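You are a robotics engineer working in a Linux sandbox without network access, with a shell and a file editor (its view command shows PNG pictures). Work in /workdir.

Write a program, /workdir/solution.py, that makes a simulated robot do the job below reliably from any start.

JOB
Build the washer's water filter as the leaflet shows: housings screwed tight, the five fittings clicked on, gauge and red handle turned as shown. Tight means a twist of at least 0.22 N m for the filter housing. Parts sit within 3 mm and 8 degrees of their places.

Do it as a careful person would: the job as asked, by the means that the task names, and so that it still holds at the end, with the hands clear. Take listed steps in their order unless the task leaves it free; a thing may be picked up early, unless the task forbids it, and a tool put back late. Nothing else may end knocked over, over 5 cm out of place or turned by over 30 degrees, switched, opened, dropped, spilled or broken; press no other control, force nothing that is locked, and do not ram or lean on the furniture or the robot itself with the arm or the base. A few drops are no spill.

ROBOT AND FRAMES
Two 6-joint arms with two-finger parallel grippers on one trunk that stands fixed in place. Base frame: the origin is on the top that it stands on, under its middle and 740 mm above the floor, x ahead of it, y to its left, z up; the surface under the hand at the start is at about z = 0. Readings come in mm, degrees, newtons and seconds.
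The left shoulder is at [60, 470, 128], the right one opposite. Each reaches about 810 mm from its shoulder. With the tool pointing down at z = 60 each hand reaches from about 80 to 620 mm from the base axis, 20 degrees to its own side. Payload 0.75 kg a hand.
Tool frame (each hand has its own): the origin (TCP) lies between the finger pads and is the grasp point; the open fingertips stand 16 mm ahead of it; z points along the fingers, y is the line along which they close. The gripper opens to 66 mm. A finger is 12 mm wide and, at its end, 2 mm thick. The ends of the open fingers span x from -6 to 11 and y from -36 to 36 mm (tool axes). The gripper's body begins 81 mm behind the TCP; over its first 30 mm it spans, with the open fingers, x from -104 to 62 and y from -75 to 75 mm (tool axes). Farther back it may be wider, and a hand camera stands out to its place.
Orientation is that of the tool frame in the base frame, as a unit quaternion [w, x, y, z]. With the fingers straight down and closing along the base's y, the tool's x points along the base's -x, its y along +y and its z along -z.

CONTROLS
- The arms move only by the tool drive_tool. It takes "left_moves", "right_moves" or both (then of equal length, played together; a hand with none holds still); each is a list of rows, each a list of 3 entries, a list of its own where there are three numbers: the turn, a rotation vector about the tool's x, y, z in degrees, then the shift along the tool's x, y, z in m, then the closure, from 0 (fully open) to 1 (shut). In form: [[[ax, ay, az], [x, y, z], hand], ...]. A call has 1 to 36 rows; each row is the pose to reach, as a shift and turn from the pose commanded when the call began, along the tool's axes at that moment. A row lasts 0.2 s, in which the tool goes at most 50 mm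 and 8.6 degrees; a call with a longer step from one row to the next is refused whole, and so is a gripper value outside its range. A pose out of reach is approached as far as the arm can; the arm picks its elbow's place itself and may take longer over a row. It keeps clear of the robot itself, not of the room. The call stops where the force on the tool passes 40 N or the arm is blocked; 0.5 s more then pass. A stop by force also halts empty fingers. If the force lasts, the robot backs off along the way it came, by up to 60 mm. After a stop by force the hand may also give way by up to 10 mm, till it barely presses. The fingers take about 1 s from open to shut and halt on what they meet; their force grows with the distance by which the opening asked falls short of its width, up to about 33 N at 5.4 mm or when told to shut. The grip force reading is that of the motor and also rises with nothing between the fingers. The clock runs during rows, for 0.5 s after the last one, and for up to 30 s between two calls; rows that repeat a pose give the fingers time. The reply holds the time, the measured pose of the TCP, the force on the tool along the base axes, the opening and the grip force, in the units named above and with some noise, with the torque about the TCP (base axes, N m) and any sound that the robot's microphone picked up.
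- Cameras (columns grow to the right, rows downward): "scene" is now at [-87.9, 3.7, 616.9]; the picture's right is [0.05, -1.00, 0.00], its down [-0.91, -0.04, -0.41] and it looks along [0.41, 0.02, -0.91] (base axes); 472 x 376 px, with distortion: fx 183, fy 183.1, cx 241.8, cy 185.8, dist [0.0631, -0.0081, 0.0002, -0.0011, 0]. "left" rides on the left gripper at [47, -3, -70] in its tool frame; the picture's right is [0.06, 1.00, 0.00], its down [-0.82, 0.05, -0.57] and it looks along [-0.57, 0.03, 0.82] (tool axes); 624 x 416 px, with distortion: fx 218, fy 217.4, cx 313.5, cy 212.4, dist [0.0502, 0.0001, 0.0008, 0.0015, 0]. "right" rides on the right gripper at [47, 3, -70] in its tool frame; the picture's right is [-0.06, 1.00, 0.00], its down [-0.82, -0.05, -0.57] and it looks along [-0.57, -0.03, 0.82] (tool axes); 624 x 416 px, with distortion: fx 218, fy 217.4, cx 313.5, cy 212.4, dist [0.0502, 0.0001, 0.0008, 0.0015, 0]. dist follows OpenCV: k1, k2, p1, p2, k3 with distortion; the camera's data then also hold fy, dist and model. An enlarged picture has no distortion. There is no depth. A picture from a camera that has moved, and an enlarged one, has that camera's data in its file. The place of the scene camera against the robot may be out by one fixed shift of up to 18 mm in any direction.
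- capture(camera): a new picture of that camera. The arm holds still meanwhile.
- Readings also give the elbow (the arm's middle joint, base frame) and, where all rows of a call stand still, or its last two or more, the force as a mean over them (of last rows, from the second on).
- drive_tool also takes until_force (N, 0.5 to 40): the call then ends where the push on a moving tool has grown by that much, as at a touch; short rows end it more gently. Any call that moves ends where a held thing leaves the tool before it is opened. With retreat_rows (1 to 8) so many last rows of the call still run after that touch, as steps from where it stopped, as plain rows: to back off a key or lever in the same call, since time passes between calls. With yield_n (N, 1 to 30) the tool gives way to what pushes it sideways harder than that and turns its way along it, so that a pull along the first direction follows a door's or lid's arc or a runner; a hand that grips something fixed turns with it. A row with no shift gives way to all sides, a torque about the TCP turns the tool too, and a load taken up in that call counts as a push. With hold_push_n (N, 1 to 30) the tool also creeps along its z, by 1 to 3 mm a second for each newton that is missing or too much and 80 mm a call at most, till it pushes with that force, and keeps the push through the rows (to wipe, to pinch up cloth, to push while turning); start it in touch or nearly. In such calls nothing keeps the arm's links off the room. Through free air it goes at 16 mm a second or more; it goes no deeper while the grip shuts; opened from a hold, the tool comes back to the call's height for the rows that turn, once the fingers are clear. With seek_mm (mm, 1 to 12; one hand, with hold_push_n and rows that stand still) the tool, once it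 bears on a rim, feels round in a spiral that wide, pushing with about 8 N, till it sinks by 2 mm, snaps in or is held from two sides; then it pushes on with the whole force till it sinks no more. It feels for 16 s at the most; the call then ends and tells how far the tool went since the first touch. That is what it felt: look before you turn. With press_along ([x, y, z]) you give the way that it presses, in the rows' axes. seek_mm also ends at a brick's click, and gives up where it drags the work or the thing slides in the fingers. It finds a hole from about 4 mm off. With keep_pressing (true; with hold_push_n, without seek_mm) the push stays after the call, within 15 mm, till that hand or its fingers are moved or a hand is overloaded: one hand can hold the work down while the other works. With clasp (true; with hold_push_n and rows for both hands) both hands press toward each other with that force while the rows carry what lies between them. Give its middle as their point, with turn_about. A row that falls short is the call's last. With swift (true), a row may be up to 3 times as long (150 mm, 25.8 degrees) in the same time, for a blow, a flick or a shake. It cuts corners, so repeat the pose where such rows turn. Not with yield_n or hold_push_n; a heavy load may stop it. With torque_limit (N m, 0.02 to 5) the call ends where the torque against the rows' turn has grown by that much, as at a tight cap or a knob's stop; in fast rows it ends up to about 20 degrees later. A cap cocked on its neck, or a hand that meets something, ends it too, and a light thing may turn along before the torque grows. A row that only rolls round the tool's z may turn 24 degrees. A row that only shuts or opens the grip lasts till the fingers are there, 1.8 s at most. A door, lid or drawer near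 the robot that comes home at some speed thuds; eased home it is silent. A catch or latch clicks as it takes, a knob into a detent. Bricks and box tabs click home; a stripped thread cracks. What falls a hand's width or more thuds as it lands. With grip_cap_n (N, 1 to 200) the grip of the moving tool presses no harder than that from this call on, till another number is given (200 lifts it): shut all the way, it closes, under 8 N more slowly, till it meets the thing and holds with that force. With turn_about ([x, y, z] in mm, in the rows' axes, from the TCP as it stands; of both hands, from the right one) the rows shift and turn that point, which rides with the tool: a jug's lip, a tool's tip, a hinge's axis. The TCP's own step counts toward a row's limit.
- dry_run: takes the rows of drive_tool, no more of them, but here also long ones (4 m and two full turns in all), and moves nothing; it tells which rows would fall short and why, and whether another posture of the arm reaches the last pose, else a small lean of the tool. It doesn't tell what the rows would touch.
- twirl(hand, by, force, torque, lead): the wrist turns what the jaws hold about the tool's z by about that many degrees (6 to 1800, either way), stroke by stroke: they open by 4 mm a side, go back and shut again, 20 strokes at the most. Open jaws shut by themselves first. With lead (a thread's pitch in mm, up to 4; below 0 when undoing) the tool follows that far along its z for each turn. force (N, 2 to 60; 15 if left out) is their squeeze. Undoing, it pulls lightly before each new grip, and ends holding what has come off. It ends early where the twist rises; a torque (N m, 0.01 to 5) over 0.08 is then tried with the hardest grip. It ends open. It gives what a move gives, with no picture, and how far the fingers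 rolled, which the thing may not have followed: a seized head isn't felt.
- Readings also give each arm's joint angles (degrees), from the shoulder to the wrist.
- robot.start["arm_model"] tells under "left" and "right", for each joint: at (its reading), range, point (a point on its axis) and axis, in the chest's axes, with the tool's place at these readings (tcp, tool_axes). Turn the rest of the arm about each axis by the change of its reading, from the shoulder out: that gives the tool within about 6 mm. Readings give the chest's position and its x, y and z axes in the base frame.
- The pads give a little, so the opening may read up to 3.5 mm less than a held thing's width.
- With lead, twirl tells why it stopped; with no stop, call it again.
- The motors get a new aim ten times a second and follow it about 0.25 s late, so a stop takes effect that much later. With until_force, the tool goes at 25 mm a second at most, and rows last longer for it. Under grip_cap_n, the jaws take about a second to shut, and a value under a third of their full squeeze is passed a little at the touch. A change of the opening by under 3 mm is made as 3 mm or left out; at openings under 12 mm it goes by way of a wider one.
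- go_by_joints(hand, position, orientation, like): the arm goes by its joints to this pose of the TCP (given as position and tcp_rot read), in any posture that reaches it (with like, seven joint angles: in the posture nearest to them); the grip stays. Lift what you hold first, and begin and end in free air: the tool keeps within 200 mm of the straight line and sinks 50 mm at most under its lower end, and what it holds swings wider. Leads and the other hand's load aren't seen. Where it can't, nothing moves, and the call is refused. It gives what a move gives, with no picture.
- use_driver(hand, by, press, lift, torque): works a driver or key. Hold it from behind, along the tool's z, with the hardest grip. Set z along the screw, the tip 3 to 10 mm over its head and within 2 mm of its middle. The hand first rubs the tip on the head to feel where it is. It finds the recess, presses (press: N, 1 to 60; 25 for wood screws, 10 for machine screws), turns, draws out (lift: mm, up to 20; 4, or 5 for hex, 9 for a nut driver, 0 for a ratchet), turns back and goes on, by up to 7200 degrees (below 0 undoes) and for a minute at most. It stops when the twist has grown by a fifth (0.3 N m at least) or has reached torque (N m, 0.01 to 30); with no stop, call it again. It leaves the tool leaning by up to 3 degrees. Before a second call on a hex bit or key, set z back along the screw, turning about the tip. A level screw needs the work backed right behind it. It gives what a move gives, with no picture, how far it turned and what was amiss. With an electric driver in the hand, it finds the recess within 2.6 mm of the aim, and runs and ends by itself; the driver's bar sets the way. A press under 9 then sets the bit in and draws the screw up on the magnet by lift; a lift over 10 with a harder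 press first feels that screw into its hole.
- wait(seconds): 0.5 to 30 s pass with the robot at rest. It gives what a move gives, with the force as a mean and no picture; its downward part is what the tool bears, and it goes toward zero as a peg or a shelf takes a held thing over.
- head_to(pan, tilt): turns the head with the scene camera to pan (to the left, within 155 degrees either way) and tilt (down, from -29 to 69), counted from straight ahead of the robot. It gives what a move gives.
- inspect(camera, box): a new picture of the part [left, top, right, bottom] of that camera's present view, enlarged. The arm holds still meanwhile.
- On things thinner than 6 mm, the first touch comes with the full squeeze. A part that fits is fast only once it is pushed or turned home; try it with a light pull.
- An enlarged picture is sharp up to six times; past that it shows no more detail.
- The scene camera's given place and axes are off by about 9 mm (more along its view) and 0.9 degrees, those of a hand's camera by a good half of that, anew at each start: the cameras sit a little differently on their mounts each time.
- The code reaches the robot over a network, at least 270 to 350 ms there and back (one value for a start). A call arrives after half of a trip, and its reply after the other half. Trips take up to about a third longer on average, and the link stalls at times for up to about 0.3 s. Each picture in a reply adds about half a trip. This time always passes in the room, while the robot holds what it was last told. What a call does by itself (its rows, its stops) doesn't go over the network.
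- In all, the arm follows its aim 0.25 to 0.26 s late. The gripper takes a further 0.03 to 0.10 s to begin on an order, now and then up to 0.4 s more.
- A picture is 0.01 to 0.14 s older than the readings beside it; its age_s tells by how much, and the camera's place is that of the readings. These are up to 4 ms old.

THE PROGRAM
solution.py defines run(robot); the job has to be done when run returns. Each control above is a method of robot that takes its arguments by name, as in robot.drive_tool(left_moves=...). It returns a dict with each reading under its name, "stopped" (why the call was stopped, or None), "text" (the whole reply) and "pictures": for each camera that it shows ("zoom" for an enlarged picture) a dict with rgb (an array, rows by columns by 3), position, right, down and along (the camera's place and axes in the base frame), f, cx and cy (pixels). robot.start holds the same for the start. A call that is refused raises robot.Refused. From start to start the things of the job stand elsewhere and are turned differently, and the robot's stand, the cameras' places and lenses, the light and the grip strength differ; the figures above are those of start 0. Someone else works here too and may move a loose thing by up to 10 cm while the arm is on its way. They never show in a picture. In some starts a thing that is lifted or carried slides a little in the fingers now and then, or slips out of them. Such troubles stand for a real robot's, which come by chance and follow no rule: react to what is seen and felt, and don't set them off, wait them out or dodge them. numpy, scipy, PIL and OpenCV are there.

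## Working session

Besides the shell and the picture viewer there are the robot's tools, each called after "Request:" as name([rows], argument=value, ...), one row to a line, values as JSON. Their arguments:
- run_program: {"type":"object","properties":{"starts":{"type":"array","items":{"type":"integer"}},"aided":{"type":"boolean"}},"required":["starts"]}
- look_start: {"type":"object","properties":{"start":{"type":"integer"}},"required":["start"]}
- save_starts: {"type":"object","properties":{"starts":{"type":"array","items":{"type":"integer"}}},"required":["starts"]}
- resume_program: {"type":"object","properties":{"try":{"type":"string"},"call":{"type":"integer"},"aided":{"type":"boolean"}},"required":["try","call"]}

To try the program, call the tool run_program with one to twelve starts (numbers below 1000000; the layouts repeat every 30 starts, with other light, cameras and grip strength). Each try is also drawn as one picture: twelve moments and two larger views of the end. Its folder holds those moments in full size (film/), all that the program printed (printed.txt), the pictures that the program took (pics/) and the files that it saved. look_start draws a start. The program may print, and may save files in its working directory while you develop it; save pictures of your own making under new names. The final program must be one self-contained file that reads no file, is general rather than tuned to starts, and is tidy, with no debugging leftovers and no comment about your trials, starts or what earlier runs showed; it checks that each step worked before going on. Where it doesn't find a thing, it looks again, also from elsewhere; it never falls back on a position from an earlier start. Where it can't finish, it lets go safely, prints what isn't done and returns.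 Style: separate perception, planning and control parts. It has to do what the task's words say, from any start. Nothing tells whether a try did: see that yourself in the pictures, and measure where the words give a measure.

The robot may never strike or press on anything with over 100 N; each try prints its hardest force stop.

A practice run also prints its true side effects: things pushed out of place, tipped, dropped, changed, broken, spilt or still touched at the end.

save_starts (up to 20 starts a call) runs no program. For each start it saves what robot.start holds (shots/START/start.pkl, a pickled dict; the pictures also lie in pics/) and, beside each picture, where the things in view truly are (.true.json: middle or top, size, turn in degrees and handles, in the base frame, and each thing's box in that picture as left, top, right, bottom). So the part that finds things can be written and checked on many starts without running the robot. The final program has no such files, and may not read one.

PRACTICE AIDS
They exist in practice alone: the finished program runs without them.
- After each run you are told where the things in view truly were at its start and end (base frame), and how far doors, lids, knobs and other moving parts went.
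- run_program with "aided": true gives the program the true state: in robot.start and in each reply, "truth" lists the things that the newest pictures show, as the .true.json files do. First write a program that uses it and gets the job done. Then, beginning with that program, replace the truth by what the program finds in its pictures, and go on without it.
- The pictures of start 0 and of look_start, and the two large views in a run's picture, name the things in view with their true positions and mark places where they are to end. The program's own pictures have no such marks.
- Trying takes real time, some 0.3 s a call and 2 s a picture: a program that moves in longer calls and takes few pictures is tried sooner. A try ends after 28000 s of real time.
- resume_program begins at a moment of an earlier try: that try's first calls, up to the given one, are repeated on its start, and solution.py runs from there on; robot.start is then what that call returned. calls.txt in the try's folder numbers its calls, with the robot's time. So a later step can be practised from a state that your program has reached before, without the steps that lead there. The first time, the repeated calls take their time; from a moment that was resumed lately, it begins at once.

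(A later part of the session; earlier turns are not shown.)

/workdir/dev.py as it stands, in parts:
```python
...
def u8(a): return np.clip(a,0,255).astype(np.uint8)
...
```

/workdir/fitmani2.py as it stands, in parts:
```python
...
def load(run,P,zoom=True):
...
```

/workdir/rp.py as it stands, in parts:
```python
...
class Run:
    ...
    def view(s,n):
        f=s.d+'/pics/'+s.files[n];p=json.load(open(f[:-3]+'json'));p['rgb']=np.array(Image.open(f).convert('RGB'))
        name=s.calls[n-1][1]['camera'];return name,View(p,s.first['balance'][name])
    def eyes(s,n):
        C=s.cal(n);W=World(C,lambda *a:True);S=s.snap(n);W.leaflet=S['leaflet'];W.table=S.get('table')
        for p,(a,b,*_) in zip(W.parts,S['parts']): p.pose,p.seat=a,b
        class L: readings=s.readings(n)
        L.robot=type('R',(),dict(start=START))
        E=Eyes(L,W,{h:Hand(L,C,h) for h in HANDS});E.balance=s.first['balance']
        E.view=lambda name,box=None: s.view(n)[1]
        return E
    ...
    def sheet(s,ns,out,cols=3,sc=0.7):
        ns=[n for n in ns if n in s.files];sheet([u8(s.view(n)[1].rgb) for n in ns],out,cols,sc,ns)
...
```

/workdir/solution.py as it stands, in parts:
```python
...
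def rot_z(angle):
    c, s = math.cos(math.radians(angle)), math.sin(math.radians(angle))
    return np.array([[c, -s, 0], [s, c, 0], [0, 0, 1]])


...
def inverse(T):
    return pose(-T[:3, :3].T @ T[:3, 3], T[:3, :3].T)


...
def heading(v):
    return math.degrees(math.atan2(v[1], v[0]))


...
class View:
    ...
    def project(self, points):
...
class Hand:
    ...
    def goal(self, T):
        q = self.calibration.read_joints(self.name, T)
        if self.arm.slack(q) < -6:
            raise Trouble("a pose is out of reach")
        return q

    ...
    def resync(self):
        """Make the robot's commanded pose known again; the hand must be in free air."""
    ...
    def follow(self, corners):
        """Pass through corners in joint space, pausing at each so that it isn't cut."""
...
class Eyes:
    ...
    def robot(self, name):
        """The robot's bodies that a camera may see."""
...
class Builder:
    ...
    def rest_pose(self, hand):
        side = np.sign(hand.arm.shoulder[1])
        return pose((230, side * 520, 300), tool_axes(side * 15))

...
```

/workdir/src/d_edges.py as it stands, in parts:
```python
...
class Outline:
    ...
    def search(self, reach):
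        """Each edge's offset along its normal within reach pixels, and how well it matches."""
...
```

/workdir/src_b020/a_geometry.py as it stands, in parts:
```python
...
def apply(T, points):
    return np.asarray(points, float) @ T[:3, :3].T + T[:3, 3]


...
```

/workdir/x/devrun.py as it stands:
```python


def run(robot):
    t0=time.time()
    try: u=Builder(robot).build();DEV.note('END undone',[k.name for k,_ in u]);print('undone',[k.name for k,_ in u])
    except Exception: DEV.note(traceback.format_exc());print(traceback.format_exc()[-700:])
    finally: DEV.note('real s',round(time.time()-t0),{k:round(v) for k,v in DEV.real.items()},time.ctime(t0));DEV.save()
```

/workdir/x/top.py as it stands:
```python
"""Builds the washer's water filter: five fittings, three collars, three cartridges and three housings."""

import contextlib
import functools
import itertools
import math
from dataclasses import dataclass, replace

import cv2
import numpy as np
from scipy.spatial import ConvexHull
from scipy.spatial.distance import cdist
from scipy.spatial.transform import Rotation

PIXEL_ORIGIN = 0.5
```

```bash
cd /workdir; cat src/k_drive.py; grep -nE "TROUBLE|MOVED|!!.*stopped|==" runs/021_start9/log.txt | cut -c1-150
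```

```text
# ======================================================================================
# Control: moving one hand accurately with soft, sticky joints
# ======================================================================================

JOINT_STIFFNESS = np.array([43.0, 265.0, 227.0, 10.0, 37.0, 12.0])      # N m per radian


def joint_sag(q):
    """How far beyond its command each joint hangs, in the middle of its friction band."""
    return gravity_load(q) * [0, 1.27, 0.35, 0.6, 0.4, 0]


def joint_friction(q):
    """Half the width of each joint's friction band."""
    return np.array([0.2, 0.35, 0.55, 0.12, 0.25, 0.3]) + np.abs(gravity_load(q)) * [0, 0.65, 0, 0, 0, 0]


class Halted(Trouble):
    """The robot ended a move early."""


class Link:
    """The connection to the robot, with its latest readings and the sounds heard."""

    def __init__(self, robot):
        self.robot, self.readings, self.sounds = robot, robot.start, []

    def call(self, control, **arguments):
        try:
            reply = getattr(self.robot, control)(**arguments)
        except self.robot.Refused as refusal:
            raise Trouble(f"{control} was refused: {refusal}") from None
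        if "left_position" in reply:
            self.readings = reply
        if reply.get("heard"):
            self.sounds.append(str(reply["heard"]))
        DEV.record(control, arguments, reply)  #D
        return reply


class Hand:
    """Drives one arm in true poses: the calibration, the joints' sag and their friction are allowed for."""

    def __init__(self, link, calibration, name):
        self.link, self.calibration, self.name = link, calibration, name
        self.arm = calibration.arms[name]
        self.command, self.opening, self.in_step = self.joints(), OPEN_WIDTH, False
        self.way, self.trim = np.zeros(6), np.zeros(6)

    def reading(self, key):
        return self.link.readings[f"{self.name}_{key}"]

    def joints(self):
        q = self.arm.joints(tool_reading(self.link.readings, self.name))
        return np.delete(self.reading("joint angles"), 2) if q is None else q

    def pose(self):
        return self.calibration.true_tool(self.name, tool_reading(self.link.readings, self.name))

    def goal(self, T):
        q = self.calibration.read_joints(self.name, T)
        if self.arm.slack(q) < -6:
            raise Trouble("a pose is out of reach")
        return q

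    def moves(self, steps):
        """The rows for steps [shift, turn] from the commanded pose, along the tool's axes."""
        closure = 1 - self.opening / OPEN_WIDTH
        return {self.name + "_moves": [[step[3:].tolist(), (step[:3] / 1000).tolist(), closure] for step in steps]}

    def reaches(self, T):
        """Ask the robot whether it would let the hand get to a pose and a little beyond."""
        q = self.calibration.read_joints(self.name, shifted(T, -3 * UP)) + [0, 0, 1, 0, 0, 0]
        path = np.concatenate([np.linspace(self.command, high_posture(q), 17)[1:], np.linspace(high_posture(q), q, 13)[1:]])
        steps = [np.zeros(6)]
        for q in path:
            step = difference(self.arm.tool(q), self.arm.tool(self.command))
            twin = step - np.concatenate([np.zeros(3), 360 * unit(step[3:])])
            steps.append(min(step, twin, key=lambda option: np.linalg.norm(option - steps[-1])))
        return "fall short" not in self.link.call("dry_run", **self.moves(steps[1:]))["text"]

    def rows(self, steps, **options):
        reply = self.link.call("drive_tool", **self.moves(steps), **options)
        if reply["stopped"] or "out of reach" in reply["text"]:
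            self.command, self.in_step = self.joints(), False
            raise Halted(reply["stopped"] or "a pose was out of reach")

    def send(self, corners, stride=35.0, turn=8.0):
        """Play joint commands from the present one through the corners, in steps that fit into rows."""
        commands = [self.command]
        for corner in corners:
            count = 1
            while True:
                line = np.linspace(commands[-1], corner, count + 1)
                poses = [self.arm.tool(q) for q in line]
                moves = np.array([difference(b, a) for a, b in zip(poses, poses[1:])]).reshape(-1, 2, 3)
                excess = (np.linalg.norm(moves, axis=2) / [stride, turn]).max()
                if excess <= 1:
                    break
                count = max(count + 1, int(count * excess))
            commands += list(line[1:])
        size = min(36, int(165 / turn))
        for first in range(1, len(commands), size):
            chunk, origin = commands[first:first + size], self.arm.tool(self.command)
            self.rows([difference(self.arm.tool(q), origin) for q in chunk])
            self.command = chunk[-1]

    def resync(self):
        """Make the robot's commanded pose known again; the hand must be in free air."""
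        command = self.joints() - joint_sag(self.joints())
        T = self.arm.tool(command)
        x, y, z, w = Rotation.from_matrix(T[:3, :3]).as_quat()
        self.link.call("go_by_joints", hand=self.name, position=T[:3, 3].tolist(), orientation=[w, x, y, z],
                       like=np.insert(command, 2, 0.0).tolist())
        self.command, self.in_step = command, True

    def aim(self, q):
        """The command that holds the joints at q, each at the point of moving on in its way."""
        return q - joint_sag(q) + self.way * joint_friction(q) + self.trim

    def head_for(self, travel):
        self.way, self.trim = np.sign(travel) * (np.abs(travel) > 0.1), np.zeros(6)

    def follow(self, corners):
        """Pass through corners in joint space, pausing at each so that it isn't cut."""
        commands = []
        for before, q in zip([self.joints()] + corners, corners):
            self.head_for(q - before)
            commands += [self.aim(before), self.aim(q), self.aim(q)]
        self.send(commands[:-1])
        if corners and np.abs(self.joints() - corners[-1]).max() > 4:
            self.in_step = False
            raise Trouble("the arm did not arrive")

    def line(self, T, stride=12.0):
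        """Go straight to a pose nearby."""
        start = self.pose()
        step = difference(T, start)
        shares = np.linspace(0, 1, 2 + int(np.linalg.norm(step[:3]) / stride))
        path = [self.goal(nudged(start, share * step)) for share in shares]
        commands = []
        for before, q in zip(path, path[1:]):
            self.head_for((q - before) * len(path))
            commands += [self.aim(q)] if commands else [self.aim(before), self.aim(q)]
        self.send(commands)

    def settle(self, T, onward, tolerance=0.7):
        """Come to rest just at T, each joint arriving in the way in which it goes on towards the onward pose."""
        goal = self.goal(T)
        travel = (self.goal(onward) - goal) / np.linalg.norm((onward - T)[:3, 3])
        self.way, self.trim = np.where(travel < 0, -1.0, 1.0), np.zeros(6)
        run_up = self.way * np.maximum(5 * np.abs(travel), [0.3, 0.4, 0.5, 0.5, 0.5, 0.7])
        for _ in range(5):
            end = self.aim(goal)
            back = end - run_up - 2 * self.way * joint_friction(goal)
            self.send([back, back, end - run_up, end - run_up / 2, end])
            miss = goal - self.joints()
            error = (self.pose() - T)[:3, 3]
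            DEV.note("      settle", error, miss)  #D
            if np.linalg.norm(error * [1, 1, 0.3]) < tolerance and np.abs(miss).max() < 1.0:
                break
            self.trim += 0.5 * np.clip(miss, -1.5, 1.5)

    def advance(self, T, push=0.0, stride=3.0):
        """Go on from where the hand settled, pressing down with so many newtons where it is held up."""
        q = self.goal(T)
        torques = np.degrees(self.arm.jacobian(q)[2]) * -push / 1000
        self.send([self.aim(q) + np.degrees(torques / JOINT_STIFFNESS)], stride)

    def grip(self, opening):
        self.opening = opening
        self.send([self.command])
        return self.reading("width")

    def withdraw(self, opening, offset):
        """Stop pressing, set the fingers and move away."""
        if self.in_step:
            self.head_for(np.zeros(6))
            self.send([self.aim(self.joints())])
        if opening != self.opening:
            self.grip(opening)
        if self.in_step:
            self.line(shifted(self.pose(), offset))
        else:
            self.back_off(np.linalg.norm(offset))

    def vertical(self, height):
        up = self.pose()[:3, :3].T @ UP
        return [np.concatenate([up * z, np.zeros(3)]) for z in np.linspace(0, height, 2 + int(abs(height) / 12))[1:]]

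    def back_off(self, height):
        """Rise without knowing the commanded pose."""
        with contextlib.suppress(Halted):
            self.rows(self.vertical(height))
        self.resync()

    def touch_down(self):
        """Go straight down until something is touched."""
        self.in_step = False
        with contextlib.suppress(Halted):
            self.rows(self.vertical(-min(self.pose()[2, 3], 400)), until_force=8)
57:  43 == inlet coupling (-138.0, -36.0) attempt 0
115: 130 == valve handle (-66.0, -36.0) attempt 0
170: 220 == bleed cap (0.0, -36.0) attempt 0
202: 256 == pressure gauge (66.0, -36.0) attempt 0
210: 288    !! drive_tool stopped in row 12 (right hand): the held thing left the tool; the commanded pose is now the measured one None
211: 288 TROUBLE stopped in row 12 (right hand): the held thing left the tool; the commanded pose is now the measured one
212: 292    MOVED pressure gauge [193.0, -277.0, 17.0] tilt 180 by 999
215: 309 == pressure gauge (66.0, -36.0) attempt 1
219: 330 TROUBLE the pressure gauge is not where it was
222: 346 == pressure gauge (66.0, -36.0) attempt 2
229: 388 TROUBLE the pressure gauge is not where it was
232: 402 == outlet coupling (138.0, -36.0) attempt 0
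290: 605 == pressure gauge (66.0, -36.0) attempt 0
305: 665 TROUBLE the pressure gauge is not where it was
306: 669    MOVED pressure gauge [153.0, -217.0, 18.0] tilt 68 by 999
308: 686 == pressure gauge (66.0, -36.0) attempt 1
352: 811 == collar (-88.0, 28.0) attempt 0
388: 858 == collar (0.0, 28.0) attempt 0
422: 907 == collar (88.0, 28.0) attempt 0
458:1035 == sediment cartridge (-88.0, 28.0) attempt 0
528:1162 == carbon cartridge (0.0, 28.0) attempt 0
565:1204 == resin cartridge (88.0, 28.0) attempt 0
604:1247 == housing (-88.0, 28.0) attempt 0
620:1282 TROUBLE the housing is not where it was
621:1286    MOVED filter housing [453.0, 118.0, 46.0] tilt 0 by 229
626:1294 == housing (-88.0, 28.0) attempt 1
696:1399 == housing (0.0, 28.0) attempt 0
801:1571 == housing (88.0, 28.0) attempt 0
```

```bash
cd /workdir; sed -n '202,231p;290,351p;604,630p' runs/021_start9/log.txt | cut -c1-210 | grep -v "settle\|lowered\|push"
```

```text
 256 == pressure gauge (66.0, -36.0) attempt 0
 277  move pressure gauge right lean 0 cost 3.9 -> None
 279     part [(1307, 0.75, 0.54)] [-3.55 -1.39  0.54 -0.09  0.07 -0.06] err [5.2 1.1 0.3] tilt 0/0
 282     part [(1192, 0.68, 0.29)] [ 0.6  -0.21 -0.28 -0.03  0.07 -0.03] err [5.5 1.7 0.1] tilt 0/0
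 282     searched 1192 0.68 0.29 [ 0.6  -0.21 -0.28 -0.03  0.07 -0.03] err [5.5 1.7 0.1] tilt 0/0
 285   gripped F [-0.7, 0.5, 11.0] Tz 0.05 w 39.2 33.1
 287     held 0.54 113 [-0.08  0.22 -0.58  0.47  0.19 -0.  ] g [ 2.18 -0.08 34.59]
 288    !! drive_tool stopped in row 12 (right hand): the held thing left the tool; the commanded pose is now the measured one None
 288 TROUBLE stopped in row 12 (right hand): the held thing left the tool; the commanded pose is now the measured one
 292    MOVED pressure gauge [193.0, -277.0, 17.0] tilt 180 by 999
 300     manifold scene 0.87 369 px 14 [-0.46  1.01  0.33  0.06  0.28  0.24]
 309     found pressure gauge 0 [ 204. -277.   19.] 219 0.36 0.64 err [10.8 -0.   2.3] tilt 180/17
 309 == pressure gauge (66.0, -36.0) attempt 1
 328  move pressure gauge right lean 0 cost 3.5 -> None
 330     part [(-163, -0.1, 0.21)] [  4.65 -13.09  -5.35  -2.31   0.54   0.24] err [-0.2  1.1 -6.9] tilt 180/15
 330     searched -163 -0.1 0.21 [  4.65 -13.09  -5.35  -2.31   0.54   0.24] err [-0.2  1.1 -6.9] tilt 180/15
 330 TROUBLE the pressure gauge is not where it was
 342     manifold scene 0.86 366 px 12 [-0.28  0.26  0.12  0.03  0.15  0.09]
 346     found pressure gauge 180 [ 196. -275.   18.] 603 0.4 0.6 err [2.8 2.2 0.6] tilt 180/179
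 346 == pressure gauge (66.0, -36.0) attempt 2
 363  move pressure gauge right lean 132 cost 9.7 -> 90
 365     part [(202, 0.16, 0.32)] [4.18 0.03 0.22 0.04 0.04 0.01] err [7.  2.2 0.4] tilt 180/179
 365     searched 777 0.47 0.51 [  11.37    5.38   45.65  -84.55 -148.64   24.14] err [ 10.   -0.1 -11.5] tilt 180/17
 385  move pressure gauge right lean 0 cost 4.3 -> None
 388     part [(16, 0.01, 0.33)] [ -2.51 -12.62  -2.32  -0.8   -3.57  -0.77] err [  2.2   8.5 -17.6] tilt 180/17
 388     searched 16 0.01 0.33 [ -2.51 -12.62  -2.32  -0.8   -3.57  -0.77] err [  2.2   8.5 -17.6] tilt 180/17
 388 TROUBLE the pressure gauge is not where it was
 400     manifold scene 0.88 373 px 12 [-0.21  0.08  0.06  0.01  0.12  0.06]
 402     found pressure gauge 180 [ 196. -274.   17.] 537 0.36 0.43 err [ 2.9  2.9 -0. ] tilt 180/179
 605 == pressure gauge (66.0, -36.0) attempt 0
 627  move pressure gauge right lean 132 cost 9.0 -> 90
 630     part [(488, 0.38, 0.53)] [-3.08 -6.81 -1.01  0.12  0.01 -0.03] err [-0.1  9.7  1. ] tilt 180/179
 633     part [(496, 0.4, 0.42)] [-0.67 -0.46  1.13 -0.06  0.08  0.06] err [-0.8 10.1 -0.2] tilt 180/179
 633     searched 496 0.39 0.42 [-0.66 -0.46  1.2  -0.17  0.03  0.03] err [-0.8 10.1 -0.2] tilt 180/179
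 637   gripped F [-1.5, 0.4, 3.4] Tz -0.03 w 20.5 33.0
 639     held 0.59 130 [-8.11 -7.82  0.12  1.75 -1.74  0.02] g [ 1.07  0.26 -8.92]
 655   put down at [ 141.43 -195.15   20.42] 90
 659     held 0.34 75 [-0.01 -0.01 -0.25 -0.09  0.13  0.01] g [ 1.26  0.26 -9.09]
 665     part [(464, 0.3, 0.19)] [-4.83  5.46 -3.32  3.55  3.56  0.  ] err [-1.1 12.1  2. ] tilt 68/90
 665     searched 464 0.3 0.19 [-4.83  5.46 -3.32  3.55  3.56  0.  ] err [-1.1 12.1  2. ] tilt 68/90
 665 TROUBLE the pressure gauge is not where it was
 669    MOVED pressure gauge [153.0, -217.0, 18.0] tilt 68 by 999
 677     manifold scene 0.87 328 px 12 [ 0.13 -0.3   0.03 -0.04  0.08  0.03]
 686 == pressure gauge (66.0, -36.0) attempt 1
 688     found pressure gauge 90 [ 154. -213.   18.] 561 0.33 0.75 err [1.4 4.  0.4] tilt 68/69
 748  move pressure gauge right lean -48 cost 8.3 -> 0
 750     part [(730, 0.39, 0.63)] [-0.02  0.53 -0.71 -1.41  0.38  0.06] err [1.5 5.1 1. ] tilt 68/67
 753     part [(924, 0.5, 0.69)] [ 0.05  0.59 -1.15  0.52 -0.12 -0.02] err [1.4 6.3 1. ] tilt 68/68
 757   gripped F [3.5, -2.7, 13.7] Tz 0.23 w 39.4 32.9
 759     held 0.87 160 [-0.19 -0.97 -2.07 -0.07 -0.06 -0.03] g [-17.53  -0.13  26.79]
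 771   put down at [ 150. -150.    0.] 0
 774     held 0.68 124 [ 0.03 -0.04 -0.01  0.02 -0.03 -0.01] g [-17.51  -0.17  26.81]
 783     part [(1231, 0.73, 0.62)] [-0.73 -1.28 -0.71  0.02 -0.05  0.  ] err [-1.5  5.9 -0.6] tilt 0/0
 783  move pressure gauge right lean 0 cost 3.3 -> None
 785     part [(1397, 0.82, 0.35)] [-0.99  0.79  3.58 -0.02  0.14  0.01] err [-0.5  6.6  3. ] tilt 0/0
 785     searched 1376 0.8 0.43 [ -0.39   1.52   4.87   0.13   0.26 104.19] err [0.1 5.8 4.3] tilt 0/0
 788     part [(1255, 0.72, 0.41)] [-0.03  0.49 -0.87  0.02  0.03 -0.04] err [0.5 5.8 3.4] tilt 0/0
 791   gripped F [1.5, 1.8, 9.2] Tz 0.07 w 39.2 33.1
 793     held 0.5 105 [-1.95 -1.03 -1.42 -0.23  0.43 -0.  ] g [-0.49 -0.16 33.96]
 795     manifold right 0.88 191 px 7 [ 0.72 -0.02 -0.59  0.11  0.05 -0.05]
 795     held 0.45 94 [-0.21 -0.09 -0.43 -0.11  0.18 -0.  ] g [-0.72 -0.2  34.38]
 795     miss [ 0.61 -0.25 18.49 -0.24  0.1  -0.31]
 797     manifold right 0.89 172 px 3 [-0.74  0.03 -0.42  0.14  0.1   0.02]
 797     held 0.41 84 [ 0.04  0.04  0.32 -0.08  0.12 -0.  ] g [-0.67 -0.21 34.06]
 797     miss [ 2.21 -1.27  5.05 -0.26 -0.    0.17]
 799     manifold right 0.88 174 px 3 [-0.22  0.26 -0.29  0.12  0.08  0.03]
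 799     held 0.43 89 [-0.03 -0.07  0.   -0.04  0.06  0.  ] g [-0.73 -0.17 34.06]
 799     miss [ 0.22 -0.61  5.76  0.03  0.18 -0.11]
 807    !! drive_tool None snap
 811     manifold right 0.94 184 px 6 [-0.19  0.25 -0.03  0.12  0.16 -0.03]
 811     seated 0.33 54 [ 0.1  -0.    2.87 -0.03  0.29 -0.44] -0.06 TRUE xy [-0.2  0.7] z [38.0, 72.0] yaw -2 tilt 0 mani [300.0, -68.0] -88.0
1247 == housing (-88.0, 28.0) attempt 0
1259  move housing left lean -65 cost 11.2 -> 0
1261     part [(4291, 0.7, 0.65), (3650, 0.6, 0.39)] [ 3.71 -0.58 -0.46 -0.1  -0.29  0.  ] err [-0.1  2.7  0.2] tilt 90/90
1264     part [(3372, 0.62, 0.67)] [ 0.39 -0.61  0.29 -0.13 -0.2   0.  ] err [-0.4  2.5 -0.3] tilt 90/89
1268   gripped F [-1.5, 0.7, 5.6] Tz 0.04 w 52.1 32.7
1270     held 0.79 161 [-0.72 -0.68 -0.61 -0.17  0.23  0.06] g [-68.57   0.29  39.54]
1270   put down at [450. 120.   0.] 0
1274     held 0.61 130 [ 0.08 -0.46 -0.06 -0.29 -0.06 -0.04] g [-68.44   0.1   39.96]
1282     part [(796, 0.18, 0.48), (660, 0.14, 0.31)] [-0.99  1.47 -2.   -0.06  0.12  0.01] err [-3.   3.7 -2. ] tilt 0/0
1282     searched 796 0.18 0.48 [-0.99  1.47 -2.   -0.06  0.12  0.01] err [-3.   3.7 -2. ] tilt 0/0
1282 TROUBLE the housing is not where it was
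1286    MOVED filter housing [453.0, 118.0, 46.0] tilt 0 by 229
1294     manifold scene 0.83 181 px 12 [-1.47 -0.58 -0.12 -0.06  0.13  0.36]
1294     found housing 90 [480. 343.  28.] 5622 0.7 0.58 err [-2.2  6.5  0.7] tilt 90/90
1294     found housing 90 [154. 268.  27.] 4494 0.73 0.74 err [-3.3  2.6 -0.3] tilt 90/90
1294     found housing 0 [452. 123.  46.] 5042 0.72 0.62 err [-0.6  4.9  0.1] tilt 0/0
1294 == housing (-88.0, 28.0) attempt 1
1294  move housing left lean 0 cost 5.4 -> None
1297     part [(3322, 0.77, 0.79), (1884, 0.42, 0.49)] [-1.25 -1.71 -1.7  -0.12  0.32 -0.05] err [-1.6  3.3 -1.6] tilt 0/0
1300     part [(3611, 0.74, 0.8)] [-0.32 -0.47  0.69  0.04  0.09 -0.05] err [-1.8  2.8 -0.9] tilt 0/0
```

```bash
cd /workdir; cat src/c_models.py | sed -n 1,143p; cat > t1.py <<'E'
from rp import *
R=Run('021_start9')
R.sheet([279,309,330,365,388,630,665,785,1282],'v/a.png',3,0.8)
E
python3 t1.py
```

```text
# ======================================================================================
# Models of the things (z runs from a part's mouth to its top) and of the robot
# ======================================================================================

TABLE, WHITE, GREY, DARK = (160, 148, 112), (185, 185, 165), (104, 104, 96), (42, 40, 34)
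BLUE, NAVY, CLEAR, GREEN = (41, 74, 126), (42, 66, 98), (88, 93, 82), (42, 84, 43)
ORANGE, RED, RUBBER = (178, 93, 30), (141, 43, 33), (97, 52, 36)
YELLOW, BRASS, BLACK = (113, 96, 43), (115, 82, 20), (34, 34, 30)

PLATE_TOP, DISC_TOP, PEG_TOP, CUP_TOP, PIN_TOP = 34.0, 38.5, 50.7, 55.7, 68.0
PEGS = [(x, -36.0) for x in (-138.0, -66.0, 0.0, 66.0, 138.0)]
CUPS = [(x, 28.0) for x in (-88.0, 0.0, 88.0)]
THREAD_TOP, THREAD_TURN = 50.5, 1080.0
OPEN_WIDTH, FINGERTIP = 66.0, 16.0


def shade(colour, share):
    return tuple(share * c for c in colour)


def manifold_solids():
    solids = [box((-164.6, 164.6), (-63.7, 63.7), (0.0, PLATE_TOP - 2), (122, 116, 92), WHITE, weight=0.3)]
    for at, floor in zip(CUPS, ((95, 85, 40), (30, 30, 27), (28, 55, 28))):
        solids += [Tube(22.0, PLATE_TOP - 2, CUP_TOP, shade(WHITE, 0.9), WHITE, 18.4, (75, 72, 58), at),
                   Tube(18.4, PLATE_TOP, PLATE_TOP + 1, floor, at=at, weight=0),
                   Tube(6.1, PLATE_TOP, PIN_TOP - 2, (97, 97, 87), (130, 130, 122), at=at)]
    for at, disc in zip(PEGS, (BLUE, RED, BLACK, (125, 125, 118), ORANGE)):
        solids += [Tube(10.95, PLATE_TOP, DISC_TOP, disc, shade(disc, 1.15), at=at),
                   Tube(5.9, DISC_TOP, PEG_TOP, BRASS, shade(BRASS, 1.25), at=at)]
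    return solids


def coupling_solids(colour):
    return [Tube(12.5, 0, 20.4, colour, colour, 6.2, shade(colour, 0.35)), Tube(10.5, 20.4, 22.3, colour),
            Tube(7.85, 22.3, 39.6, GREY), Tube(6.0, 39.6, 41.8, GREY, GREY, 4.2, BLACK), Tube(8.6, 31.5, 33.6, BLACK)]


def handle_solids():
    half = [(21.8, 18.0), (23.6, 19.8), (23.6, 28.2), (21.8, 30.0)]
    profile = half + [(-x, z) for x, z in reversed(half)]
    return [Tube(11.8, 0, 20, RED, shade(RED, 0.8), 6.6, shade(RED, 0.35)),
            Prism(*[[(x, y, z) for x, z in profile] for y in (-4.0, 4.0)], RED)]


def cartridge_solids(colour):
    return [Tube(17.5, 0, 4, shade(WHITE, 0.5), WHITE, 6.6, BLACK), Tube(17.4, 4, 88, colour, BLACK),
            Tube(17.5, 88, 92, shade(WHITE, 0.75), WHITE, 6.6, BLACK)]


@dataclass(frozen=True, eq=False)
class Kind:
    """A sort of thing: how it looks, how it is gripped from above and how it goes home."""
    name: str
    solids: list
    keys: list              # the colours by which it is looked for
    radius: float
    height: float
    grip: float = 0.0       # the TCP's height over the mouth
    width: float = 0.0      # between the fingers
    entry: float = 0.0      # the mouth's height where it first meets its seat
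    home: float = 0.0       # the mouth's height when it is home
    press: float = 0.0      # the opening with which the fingertips press on its top

    def skin(self):
        return skin(self.solids, 7)

    def middle(self, T):
        return T[:3, 3] + T[:3, 2] * self.height / 2

    def lowest(self, T):
        return apply(T, self.skin)[:, 2].min()


def coupling(name, colour):
    return Kind(name, coupling_solids(colour), [colour], 12.5, 41.8, 21.0, 25.0, PEG_TOP, DISC_TOP, 8.0)


def cartridge(name, colour):
    return Kind(name, cartridge_solids(colour), [colour], 17.5, 92.0, 80.0, 35.0, PIN_TOP, PLATE_TOP + 1, 22.0)


MANIFOLD = Kind("manifold", manifold_solids(), [WHITE], 165.0, PIN_TOP)
LEAFLET = Kind("leaflet", [Prism(*[[(x, -96, 3), (x, 96, 0), (x, 50, 264)] for x in (-210, 210)], shade(WHITE, 0.9))],
               [WHITE], 210.0, 262.0)
INLET, OUTLET = coupling("inlet coupling", BLUE), coupling("outlet coupling", ORANGE)
HANDLE = Kind("valve handle", handle_solids(), [RED], 12.0, 30.0, 23.0, 24.0, PEG_TOP, DISC_TOP, 0.0)
CAP = Kind("bleed cap", [Tube(10.5, 0, 14, BLACK, shade(BLACK, 1.4), 6.2, shade(BLACK, 0.3)),
                         Tube(10.5, 14, 18.7, BLACK, shade(BLACK, 1.4))],
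           [DARK], 10.5, 18.7, 20.0, 21.0, PEG_TOP, DISC_TOP, 0.0)
GAUGE = Kind("pressure gauge", [Tube(12.3, 0, 19.2, shade(BRASS, 0.8), BRASS, 6.2, shade(BRASS, 0.3)),
                                Tube(20.5, 19.2, 34.2, (105, 98, 75), (125, 122, 105)), Tube(18.9, 33.2, 34.3, shade(WHITE, 1.08))],
             [WHITE, BRASS], 20.5, 34.3, 34.0, 41.0, PEG_TOP, DISC_TOP, 0.0)
COLLAR = Kind("collar", [Tube(27.0, 0, 8.7, shade(RUBBER, 0.6), RUBBER, 22.9, shade(RUBBER, 0.55))],
              [shade(RUBBER, 0.8)], 27.0, 8.7, 20.0, 4.0, CUP_TOP, PLATE_TOP, 48.0)
SEDIMENT, CARBON, RESIN = map(cartridge, ("sediment cartridge", "carbon cartridge", "resin cartridge"), (YELLOW, BLACK, GREEN))
HOUSING = Kind("housing", [Tube(27.0, 0, 15.8, NAVY, NAVY, 23.7, shade(NAVY, 0.7)), Tube(26.0, 15.8, 70.1, CLEAR, bore=24.0),
                           Tube(27.0, 70.1, 89.3, NAVY), Tube(24.5, 89.3, 92.0, NAVY)],
               [NAVY], 27.0, 92.0, 86.0, 54.0, PLATE_TOP + 93, PLATE_TOP + 9)
FITTINGS, CARTRIDGES = (INLET, HANDLE, CAP, GAUGE, OUTLET), (SEDIMENT, CARBON, RESIN)
HEADED = (HANDLE, GAUGE)        # the parts that have to be turned as the leaflet shows


def finger_solids(opening):
    solids = []
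    for side in (1, -1):
        ends = []
        for (x0, x1), (inner, outer), z in (((-1.4, 8.65), (0.0, 1.6), FINGERTIP), ((-25.2, 22.2), (6.5, 31.8), -52.0)):
            y0, y1 = side * (opening / 2 + inner), side * (opening / 2 + outer)
            ends.append([(x0, y0, z), (x1, y0, z), (x1, y1, z), (x0, y1, z)])
        solids.append(Prism(*ends, DARK))
    return solids


def gripper_solids(opening):
    """The fingers, their carriages, the rail, the hand camera and the bracket behind it."""
    inner, outer = opening / 2 + 6.5, opening / 2 + 32
    carriages = [box((-25, 22), ys, (-81, -52), DARK) for ys in ((inner, outer), (-outer, -inner))]
    rail = [box((x, x + 30), (-75, 75), (-111, -81), DARK) for x in (-30, 0)]
    return finger_solids(opening) + carriages + rail + [box((40, 62), (-13, 13), (-90, -66), DARK),
                                                        box((-118, -60), (-23, 23), (-157, -100), DARK)]


def rod(start, end, radius):
    """A dark round bar between two points, as a body."""
    way = np.subtract(end, start)
    return [Tube(radius, 0, np.linalg.norm(way), DARK)], pose(start, turn_onto(UP, way + [1e-3, 0, 0]))


def stand_bodies(shoulders):
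    """The camera's pole and the feet of the arms."""
    foot = [Tube(50, 0, 50, GREY), box((-36, 36), (-36, 36), (50, 64), DARK), Tube(35, 64, 130, DARK)]
    bodies = [(foot, np.eye(4)), rod((0, 0, 125), (-160, 0, 580), 27)]
    for x, y, z in shoulders:
        bodies += [rod((x, y, 0), (x, y, 22), 112), rod((x, y, 0), (x, y, z + 30), 75),
                   ([box((-220, -60), (-65, 65), (0, 80), DARK)], pose((x, y, 0)))]
    return bodies


def arm_bodies(arm, q, opening):
    elbow, wrist, T = arm.chain(q)
    return [rod(arm.shoulder, elbow, 65), rod(elbow, wrist, 55), rod(wrist, apply(T, (0, 0, -111)), 42),
            (gripper_solids(opening), T)]
```

View /workdir/v/a.png

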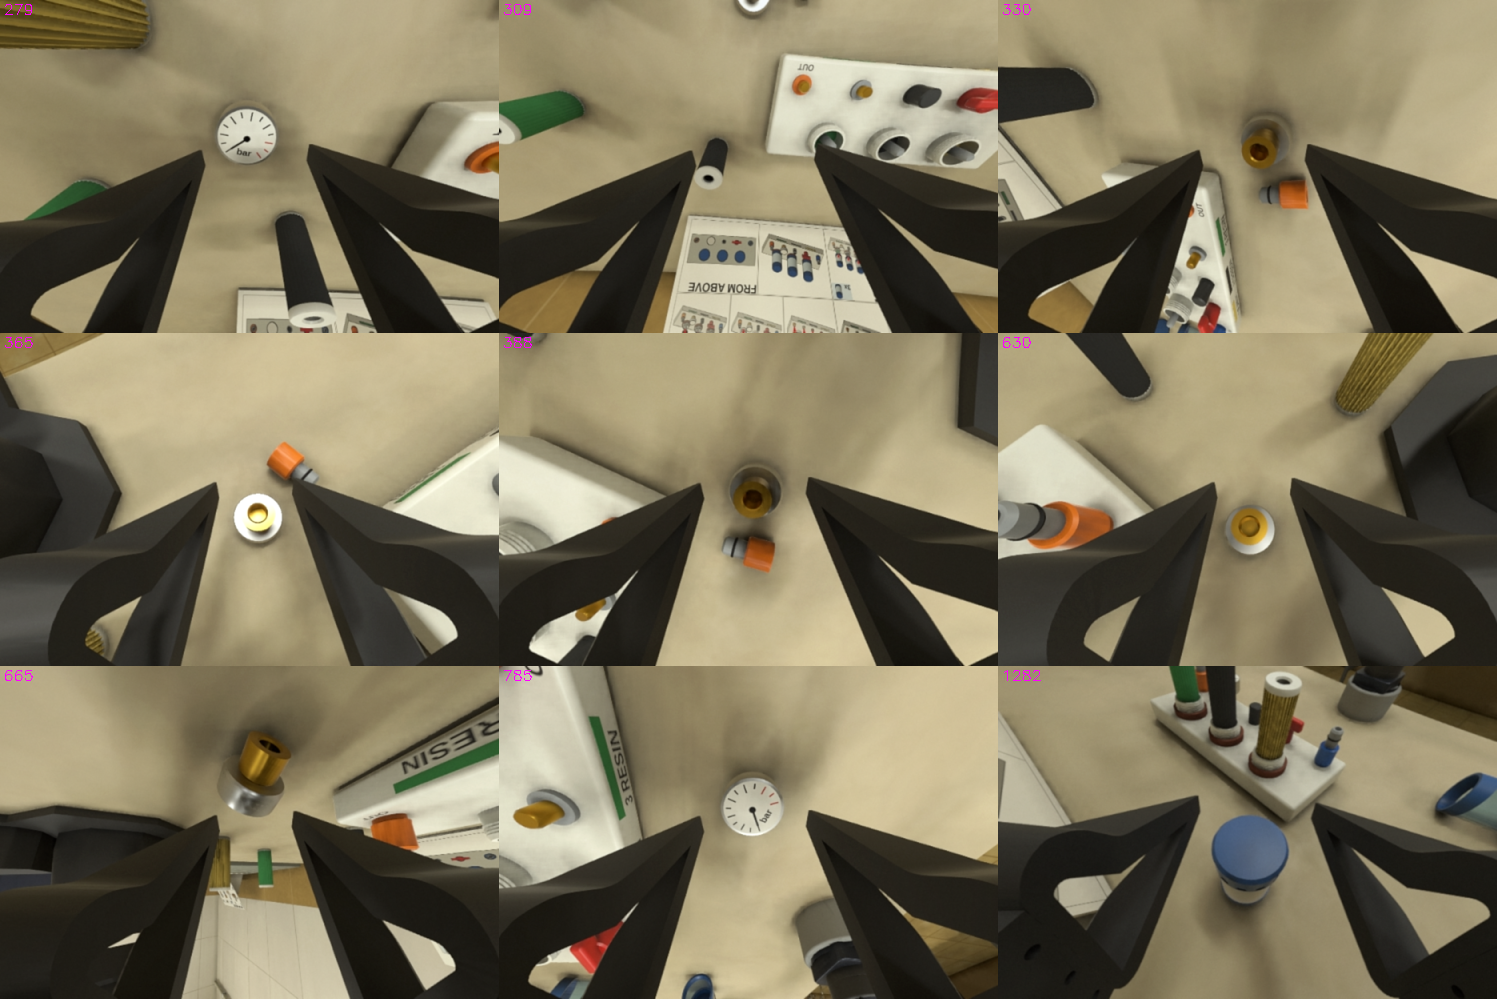

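```bash
cd /workdir; for f in runs/01[5-9]_*/log.txt runs/02*/log.txt; do grep -A4 -E "left the tool.*None|has slipped out" $f | grep -E "left the tool.*None|slipped out|MOVED" | cut -c1-95 | sed "s|^|$(dirname $f | cut -c6-) |"; done | sed 's/!! drive_tool stopped//' | head -60; ls runs | tr '\n' ' '
```

```text
017_start0  176     in row 12 (right hand): the held thing left the tool; the command
017_start0  948     in row 6 (right hand): the held thing left the tool; the commande
020_start12 1334     in row 5 (right hand): the held thing left the tool; the commande
020_start12 1339    MOVED filter housing [427.0, -94.0, 46.0] tilt 0 by 162
020_start6  824 TROUBLE the collar has slipped out of the fingers
020_start6  828    MOVED sealing collar [230.0, 364.0, 5.0] tilt 0 by 227
020_start9  760     in row 5 (left hand): the held thing left the tool; the commanded
020_start9  765    MOVED sealing collar [328.0, 22.0, 53.0] tilt 23 by 143
021_start9  288     in row 12 (right hand): the held thing left the tool; the command
021_start9  292    MOVED pressure gauge [193.0, -277.0, 17.0] tilt 180 by 999
002_start1 003_start0 004_start0 005_start0 005_start13 005_start7 006_start0 006_start7 007_start0 008_start0 009_start0 010_start0 011_start0 012_start0 013_start0 014_start0 015_start0 016_start1 016_start10 016_start11 016_start12 016_start16 016_start18 016_start19 016_start2 016_start3 016_start4 016_start5 016_start8 017_start0 018_start1 018_start2 018_start3 018_start4 019_start0 020_start1 020_start10 020_start11 020_start12 020_start2 020_start3 020_start4 020_start5 020_start6 020_start7 020_start8 020_start9 021_start0 021_start13 021_start14 021_start15 021_start16 021_start17 021_start18 021_start19 021_start6 021_start7 021_start8 021_start9 
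```

```bash
cd /workdir; python3 - <<'E'
import glob,re
for f in sorted(glob.glob('runs/02*/log.txt')):
    cur=None;out={}
    for l in open(f):
        m=re.search(r'== (.*?) \(',l)
        if m: cur=m.group(1)
        if ' seated ' in l and cur in('valve handle','pressure gauge'):
            o=re.search(r'\[(.*?)\]',l).group(1).split();t=re.search(r'yaw (-?\d+)',l)
            out[cur[:1]]=(o[5],t and t.group(1),l.split()[2])
    print(f[5:16],out)
E
```

```text
020_start1/ {'v': ('-0.76', '179', '0.58'), 'p': ('-0.35', '-1', '0.49')}
020_start10 {'v': ('-0.87', '-180', '0.47'), 'p': ('7.67', '0', '0.39')}
020_start11 {'v': ('1.98', '-178', '0.47'), 'p': ('0.25', '0', '0.65')}
020_start12 {'v': ('-1.28', '-180', '0.49'), 'p': ('-0.61', '0', '0.68')}
020_start2/ {'v': ('-0.37', '-180', '0.48'), 'p': ('-0.81', '-1', '0.66')}
020_start3/ {'v': ('-1.54', '179', '0.45'), 'p': ('-0.24', '0', '0.26')}
020_start4/ {'v': ('-2.69', '178', '0.47'), 'p': ('-0.34', '0', '0.69')}
020_start5/ {'v': ('1.37', '-179', '0.5'), 'p': ('0.89', '1', '0.7')}
020_start6/ {'v': ('0.25', '179', '0.46'), 'p': ('0.07', '0', '0.69')}
020_start7/ {'v': ('0.46', '-180', '0.49'), 'p': ('0.19', '0', '0.57')}
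020_start8/ {'v': ('-1.09', '178', '0.49'), 'p': ('0.14', '0', '0.69')}
020_start9/ {'v': ('-2.7', '178', '0.49'), 'p': ('-0.39', '0', '0.69')}
021_start0/ {}
021_start13 {'v': ('1.16', '-179', '0.43'), 'p': ('-0.21', '-1', '0.42')}
021_start14 {'v': ('-0.71', '1', '0.5'), 'p': ('0.49', '0', '0.69')}
021_start15 {'v': ('-0.02', '-1', '0.49'), 'p': ('0.11', '0', '0.69')}
021_start16 {'v': ('-0.26', '-1', '0.49'), 'p': ('-0.15', '0', '0.68')}
021_start17 {'v': ('-1.7', '178', '0.48'), 'p': ('-0.26', '0', '0.63')}
021_start18 {}
021_start19 {'v': ('-2.01', '-1', '0.61'), 'p': ('1.', '0', '0.72')}
021_start6/ {'v': ('-0.08', '-180', '0.5'), 'p': ('0.2', '0', '0.7')}
021_start7/ {'v': ('-1.73', '-2', '0.45'), 'p': ('0.55', '1', '0.6')}
021_start8/ {'v': ('-0.95', '178', '0.52'), 'p': ('0.21', '0', '0.69')}
021_start9/ {'v': ('3.04', '2', '0.44'), 'p': ('-0.44', '-2', '0.33')}
```

```bash
cd /workdir; cat > t1.py <<'E'
from rp import *
import glob
best=[]
for d in sorted(glob.glob('runs/021_*')):
    if not os.path.exists(d+'/log.pkl'): continue
    R=Run(d[5:]);L=R.first['leaflet']
    for n in R.files:
        name=R.calls[n-1][1]['camera']
        if name=='scene': continue
        p=json.load(open(d+'/pics/'+R.files[n][:-3]+'json'))
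        c=apply(L,np.array([0,-23,132.]))-p['position'];dist=np.linalg.norm(c)
        best.append((np.dot(c/dist,p['along'])-dist/2000,d[5:],n))
best.sort(reverse=True);print(best[:6])
sheet([u8(Run(d).view(n)[1].rgb) for _,d,n in best[:2]],'v/a.png',2,1.3,[b[2] for b in best[:2]])
E
python3 t1.py; ls v | head -50; ls *.png 2>/dev/null
```

```text
[(np.float64(0.756815726877782), '021_start14', 315), (np.float64(0.754258496780879), '021_start14', 323), (np.float64(0.7449582632036712), '021_start15', 813), (np.float64(0.7435870355072969), '021_start15', 805), (np.float64(0.7330425219231281), '021_start14', 318), (np.float64(0.7301616438288119), '021_start16', 397)]
a.png
b.png
c.png
d.png
e.png
```

View /workdir/v/a.png

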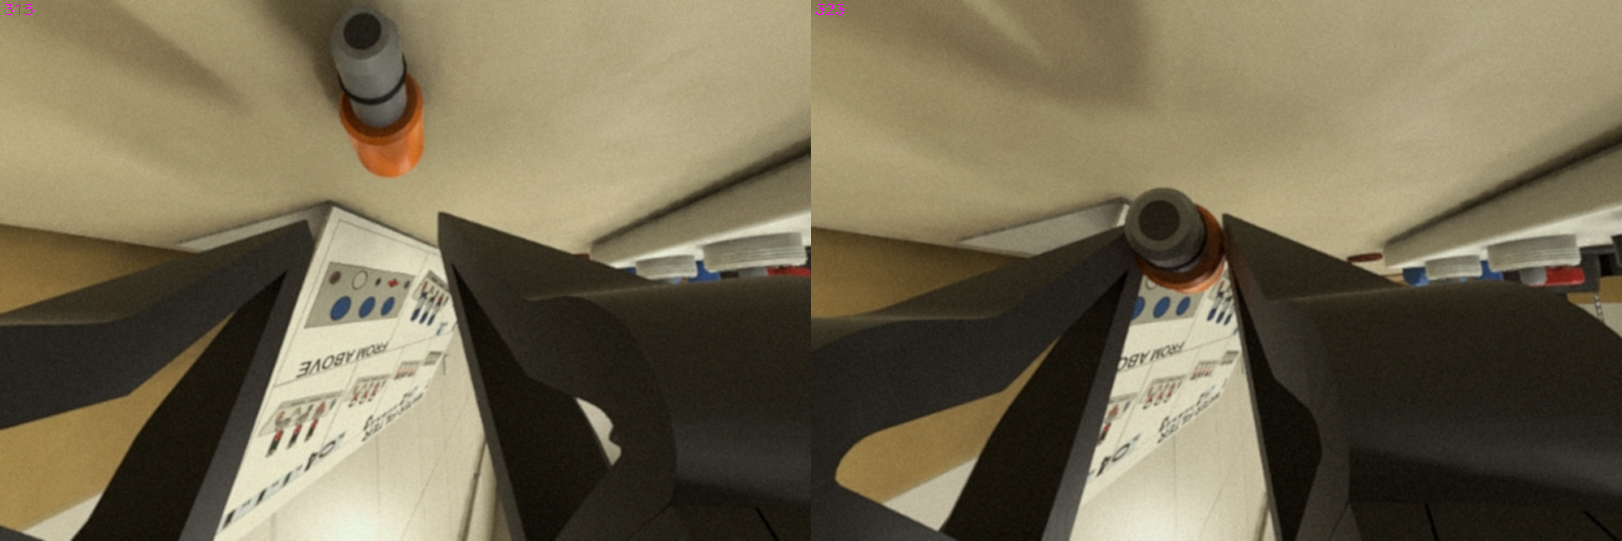

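```bash
cd /workdir; cat build.sh; cat > x/leaf.py <<'E'


def run(robot):
    b=Builder(robot)
    for hand in b.hands.values():
        hand.resync()
        hand.follow([hand.goal(b.rest_pose(hand))])
    t=[t for t in robot.start['truth'] if 'leaflet' in t['name']][0]
    c=np.array(t['centre'],float);R=rot_z(t['yaw'])
    robot.head_to(pan=float(heading(c-[-88,0,0])),tilt=36)
    v=b.eyes.view('scene')
    px=v.project(apply(inverse(v.stated),np.array([c+[0,y,z] for y in (-230,230) for z in (-150,140)])))
    lo,hi=px.min(0),px.max(0);mid=(lo+hi)/2
    b.eyes.view('scene',[*lo.tolist(),*hi.tolist()])
    b.eyes.view('scene',[float(mid[0]+(hi[0]-lo[0])*0.08),float(mid[1]),*hi.tolist()])
    print(t)
E
./build.sh x/leaf.py; tail -3 solution.py
```

```text
#!/bin/bash
# ./build.sh [final | extra-file]
cd /workdir
if [ "$1" = final ]; then (cat x/top.py; for f in src/[a-y]_*.py; do printf '\n\n'; grep -v '#D$' $f; done) > solution.py
else (cat x/top.py x/devlog.py; for f in src/[a-y]_*.py; do printf '\n\n'; cat $f; done; cat ${1:-x/devrun.py}) > solution.py; fi
python3 -m py_compile solution.py && wc -l solution.py
2303 solution.py
    b.eyes.view('scene',[*lo.tolist(),*hi.tolist()])
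    b.eyes.view('scene',[float(mid[0]+(hi[0]-lo[0])*0.08),float(mid[1]),*hi.tolist()])
    print(t)
```

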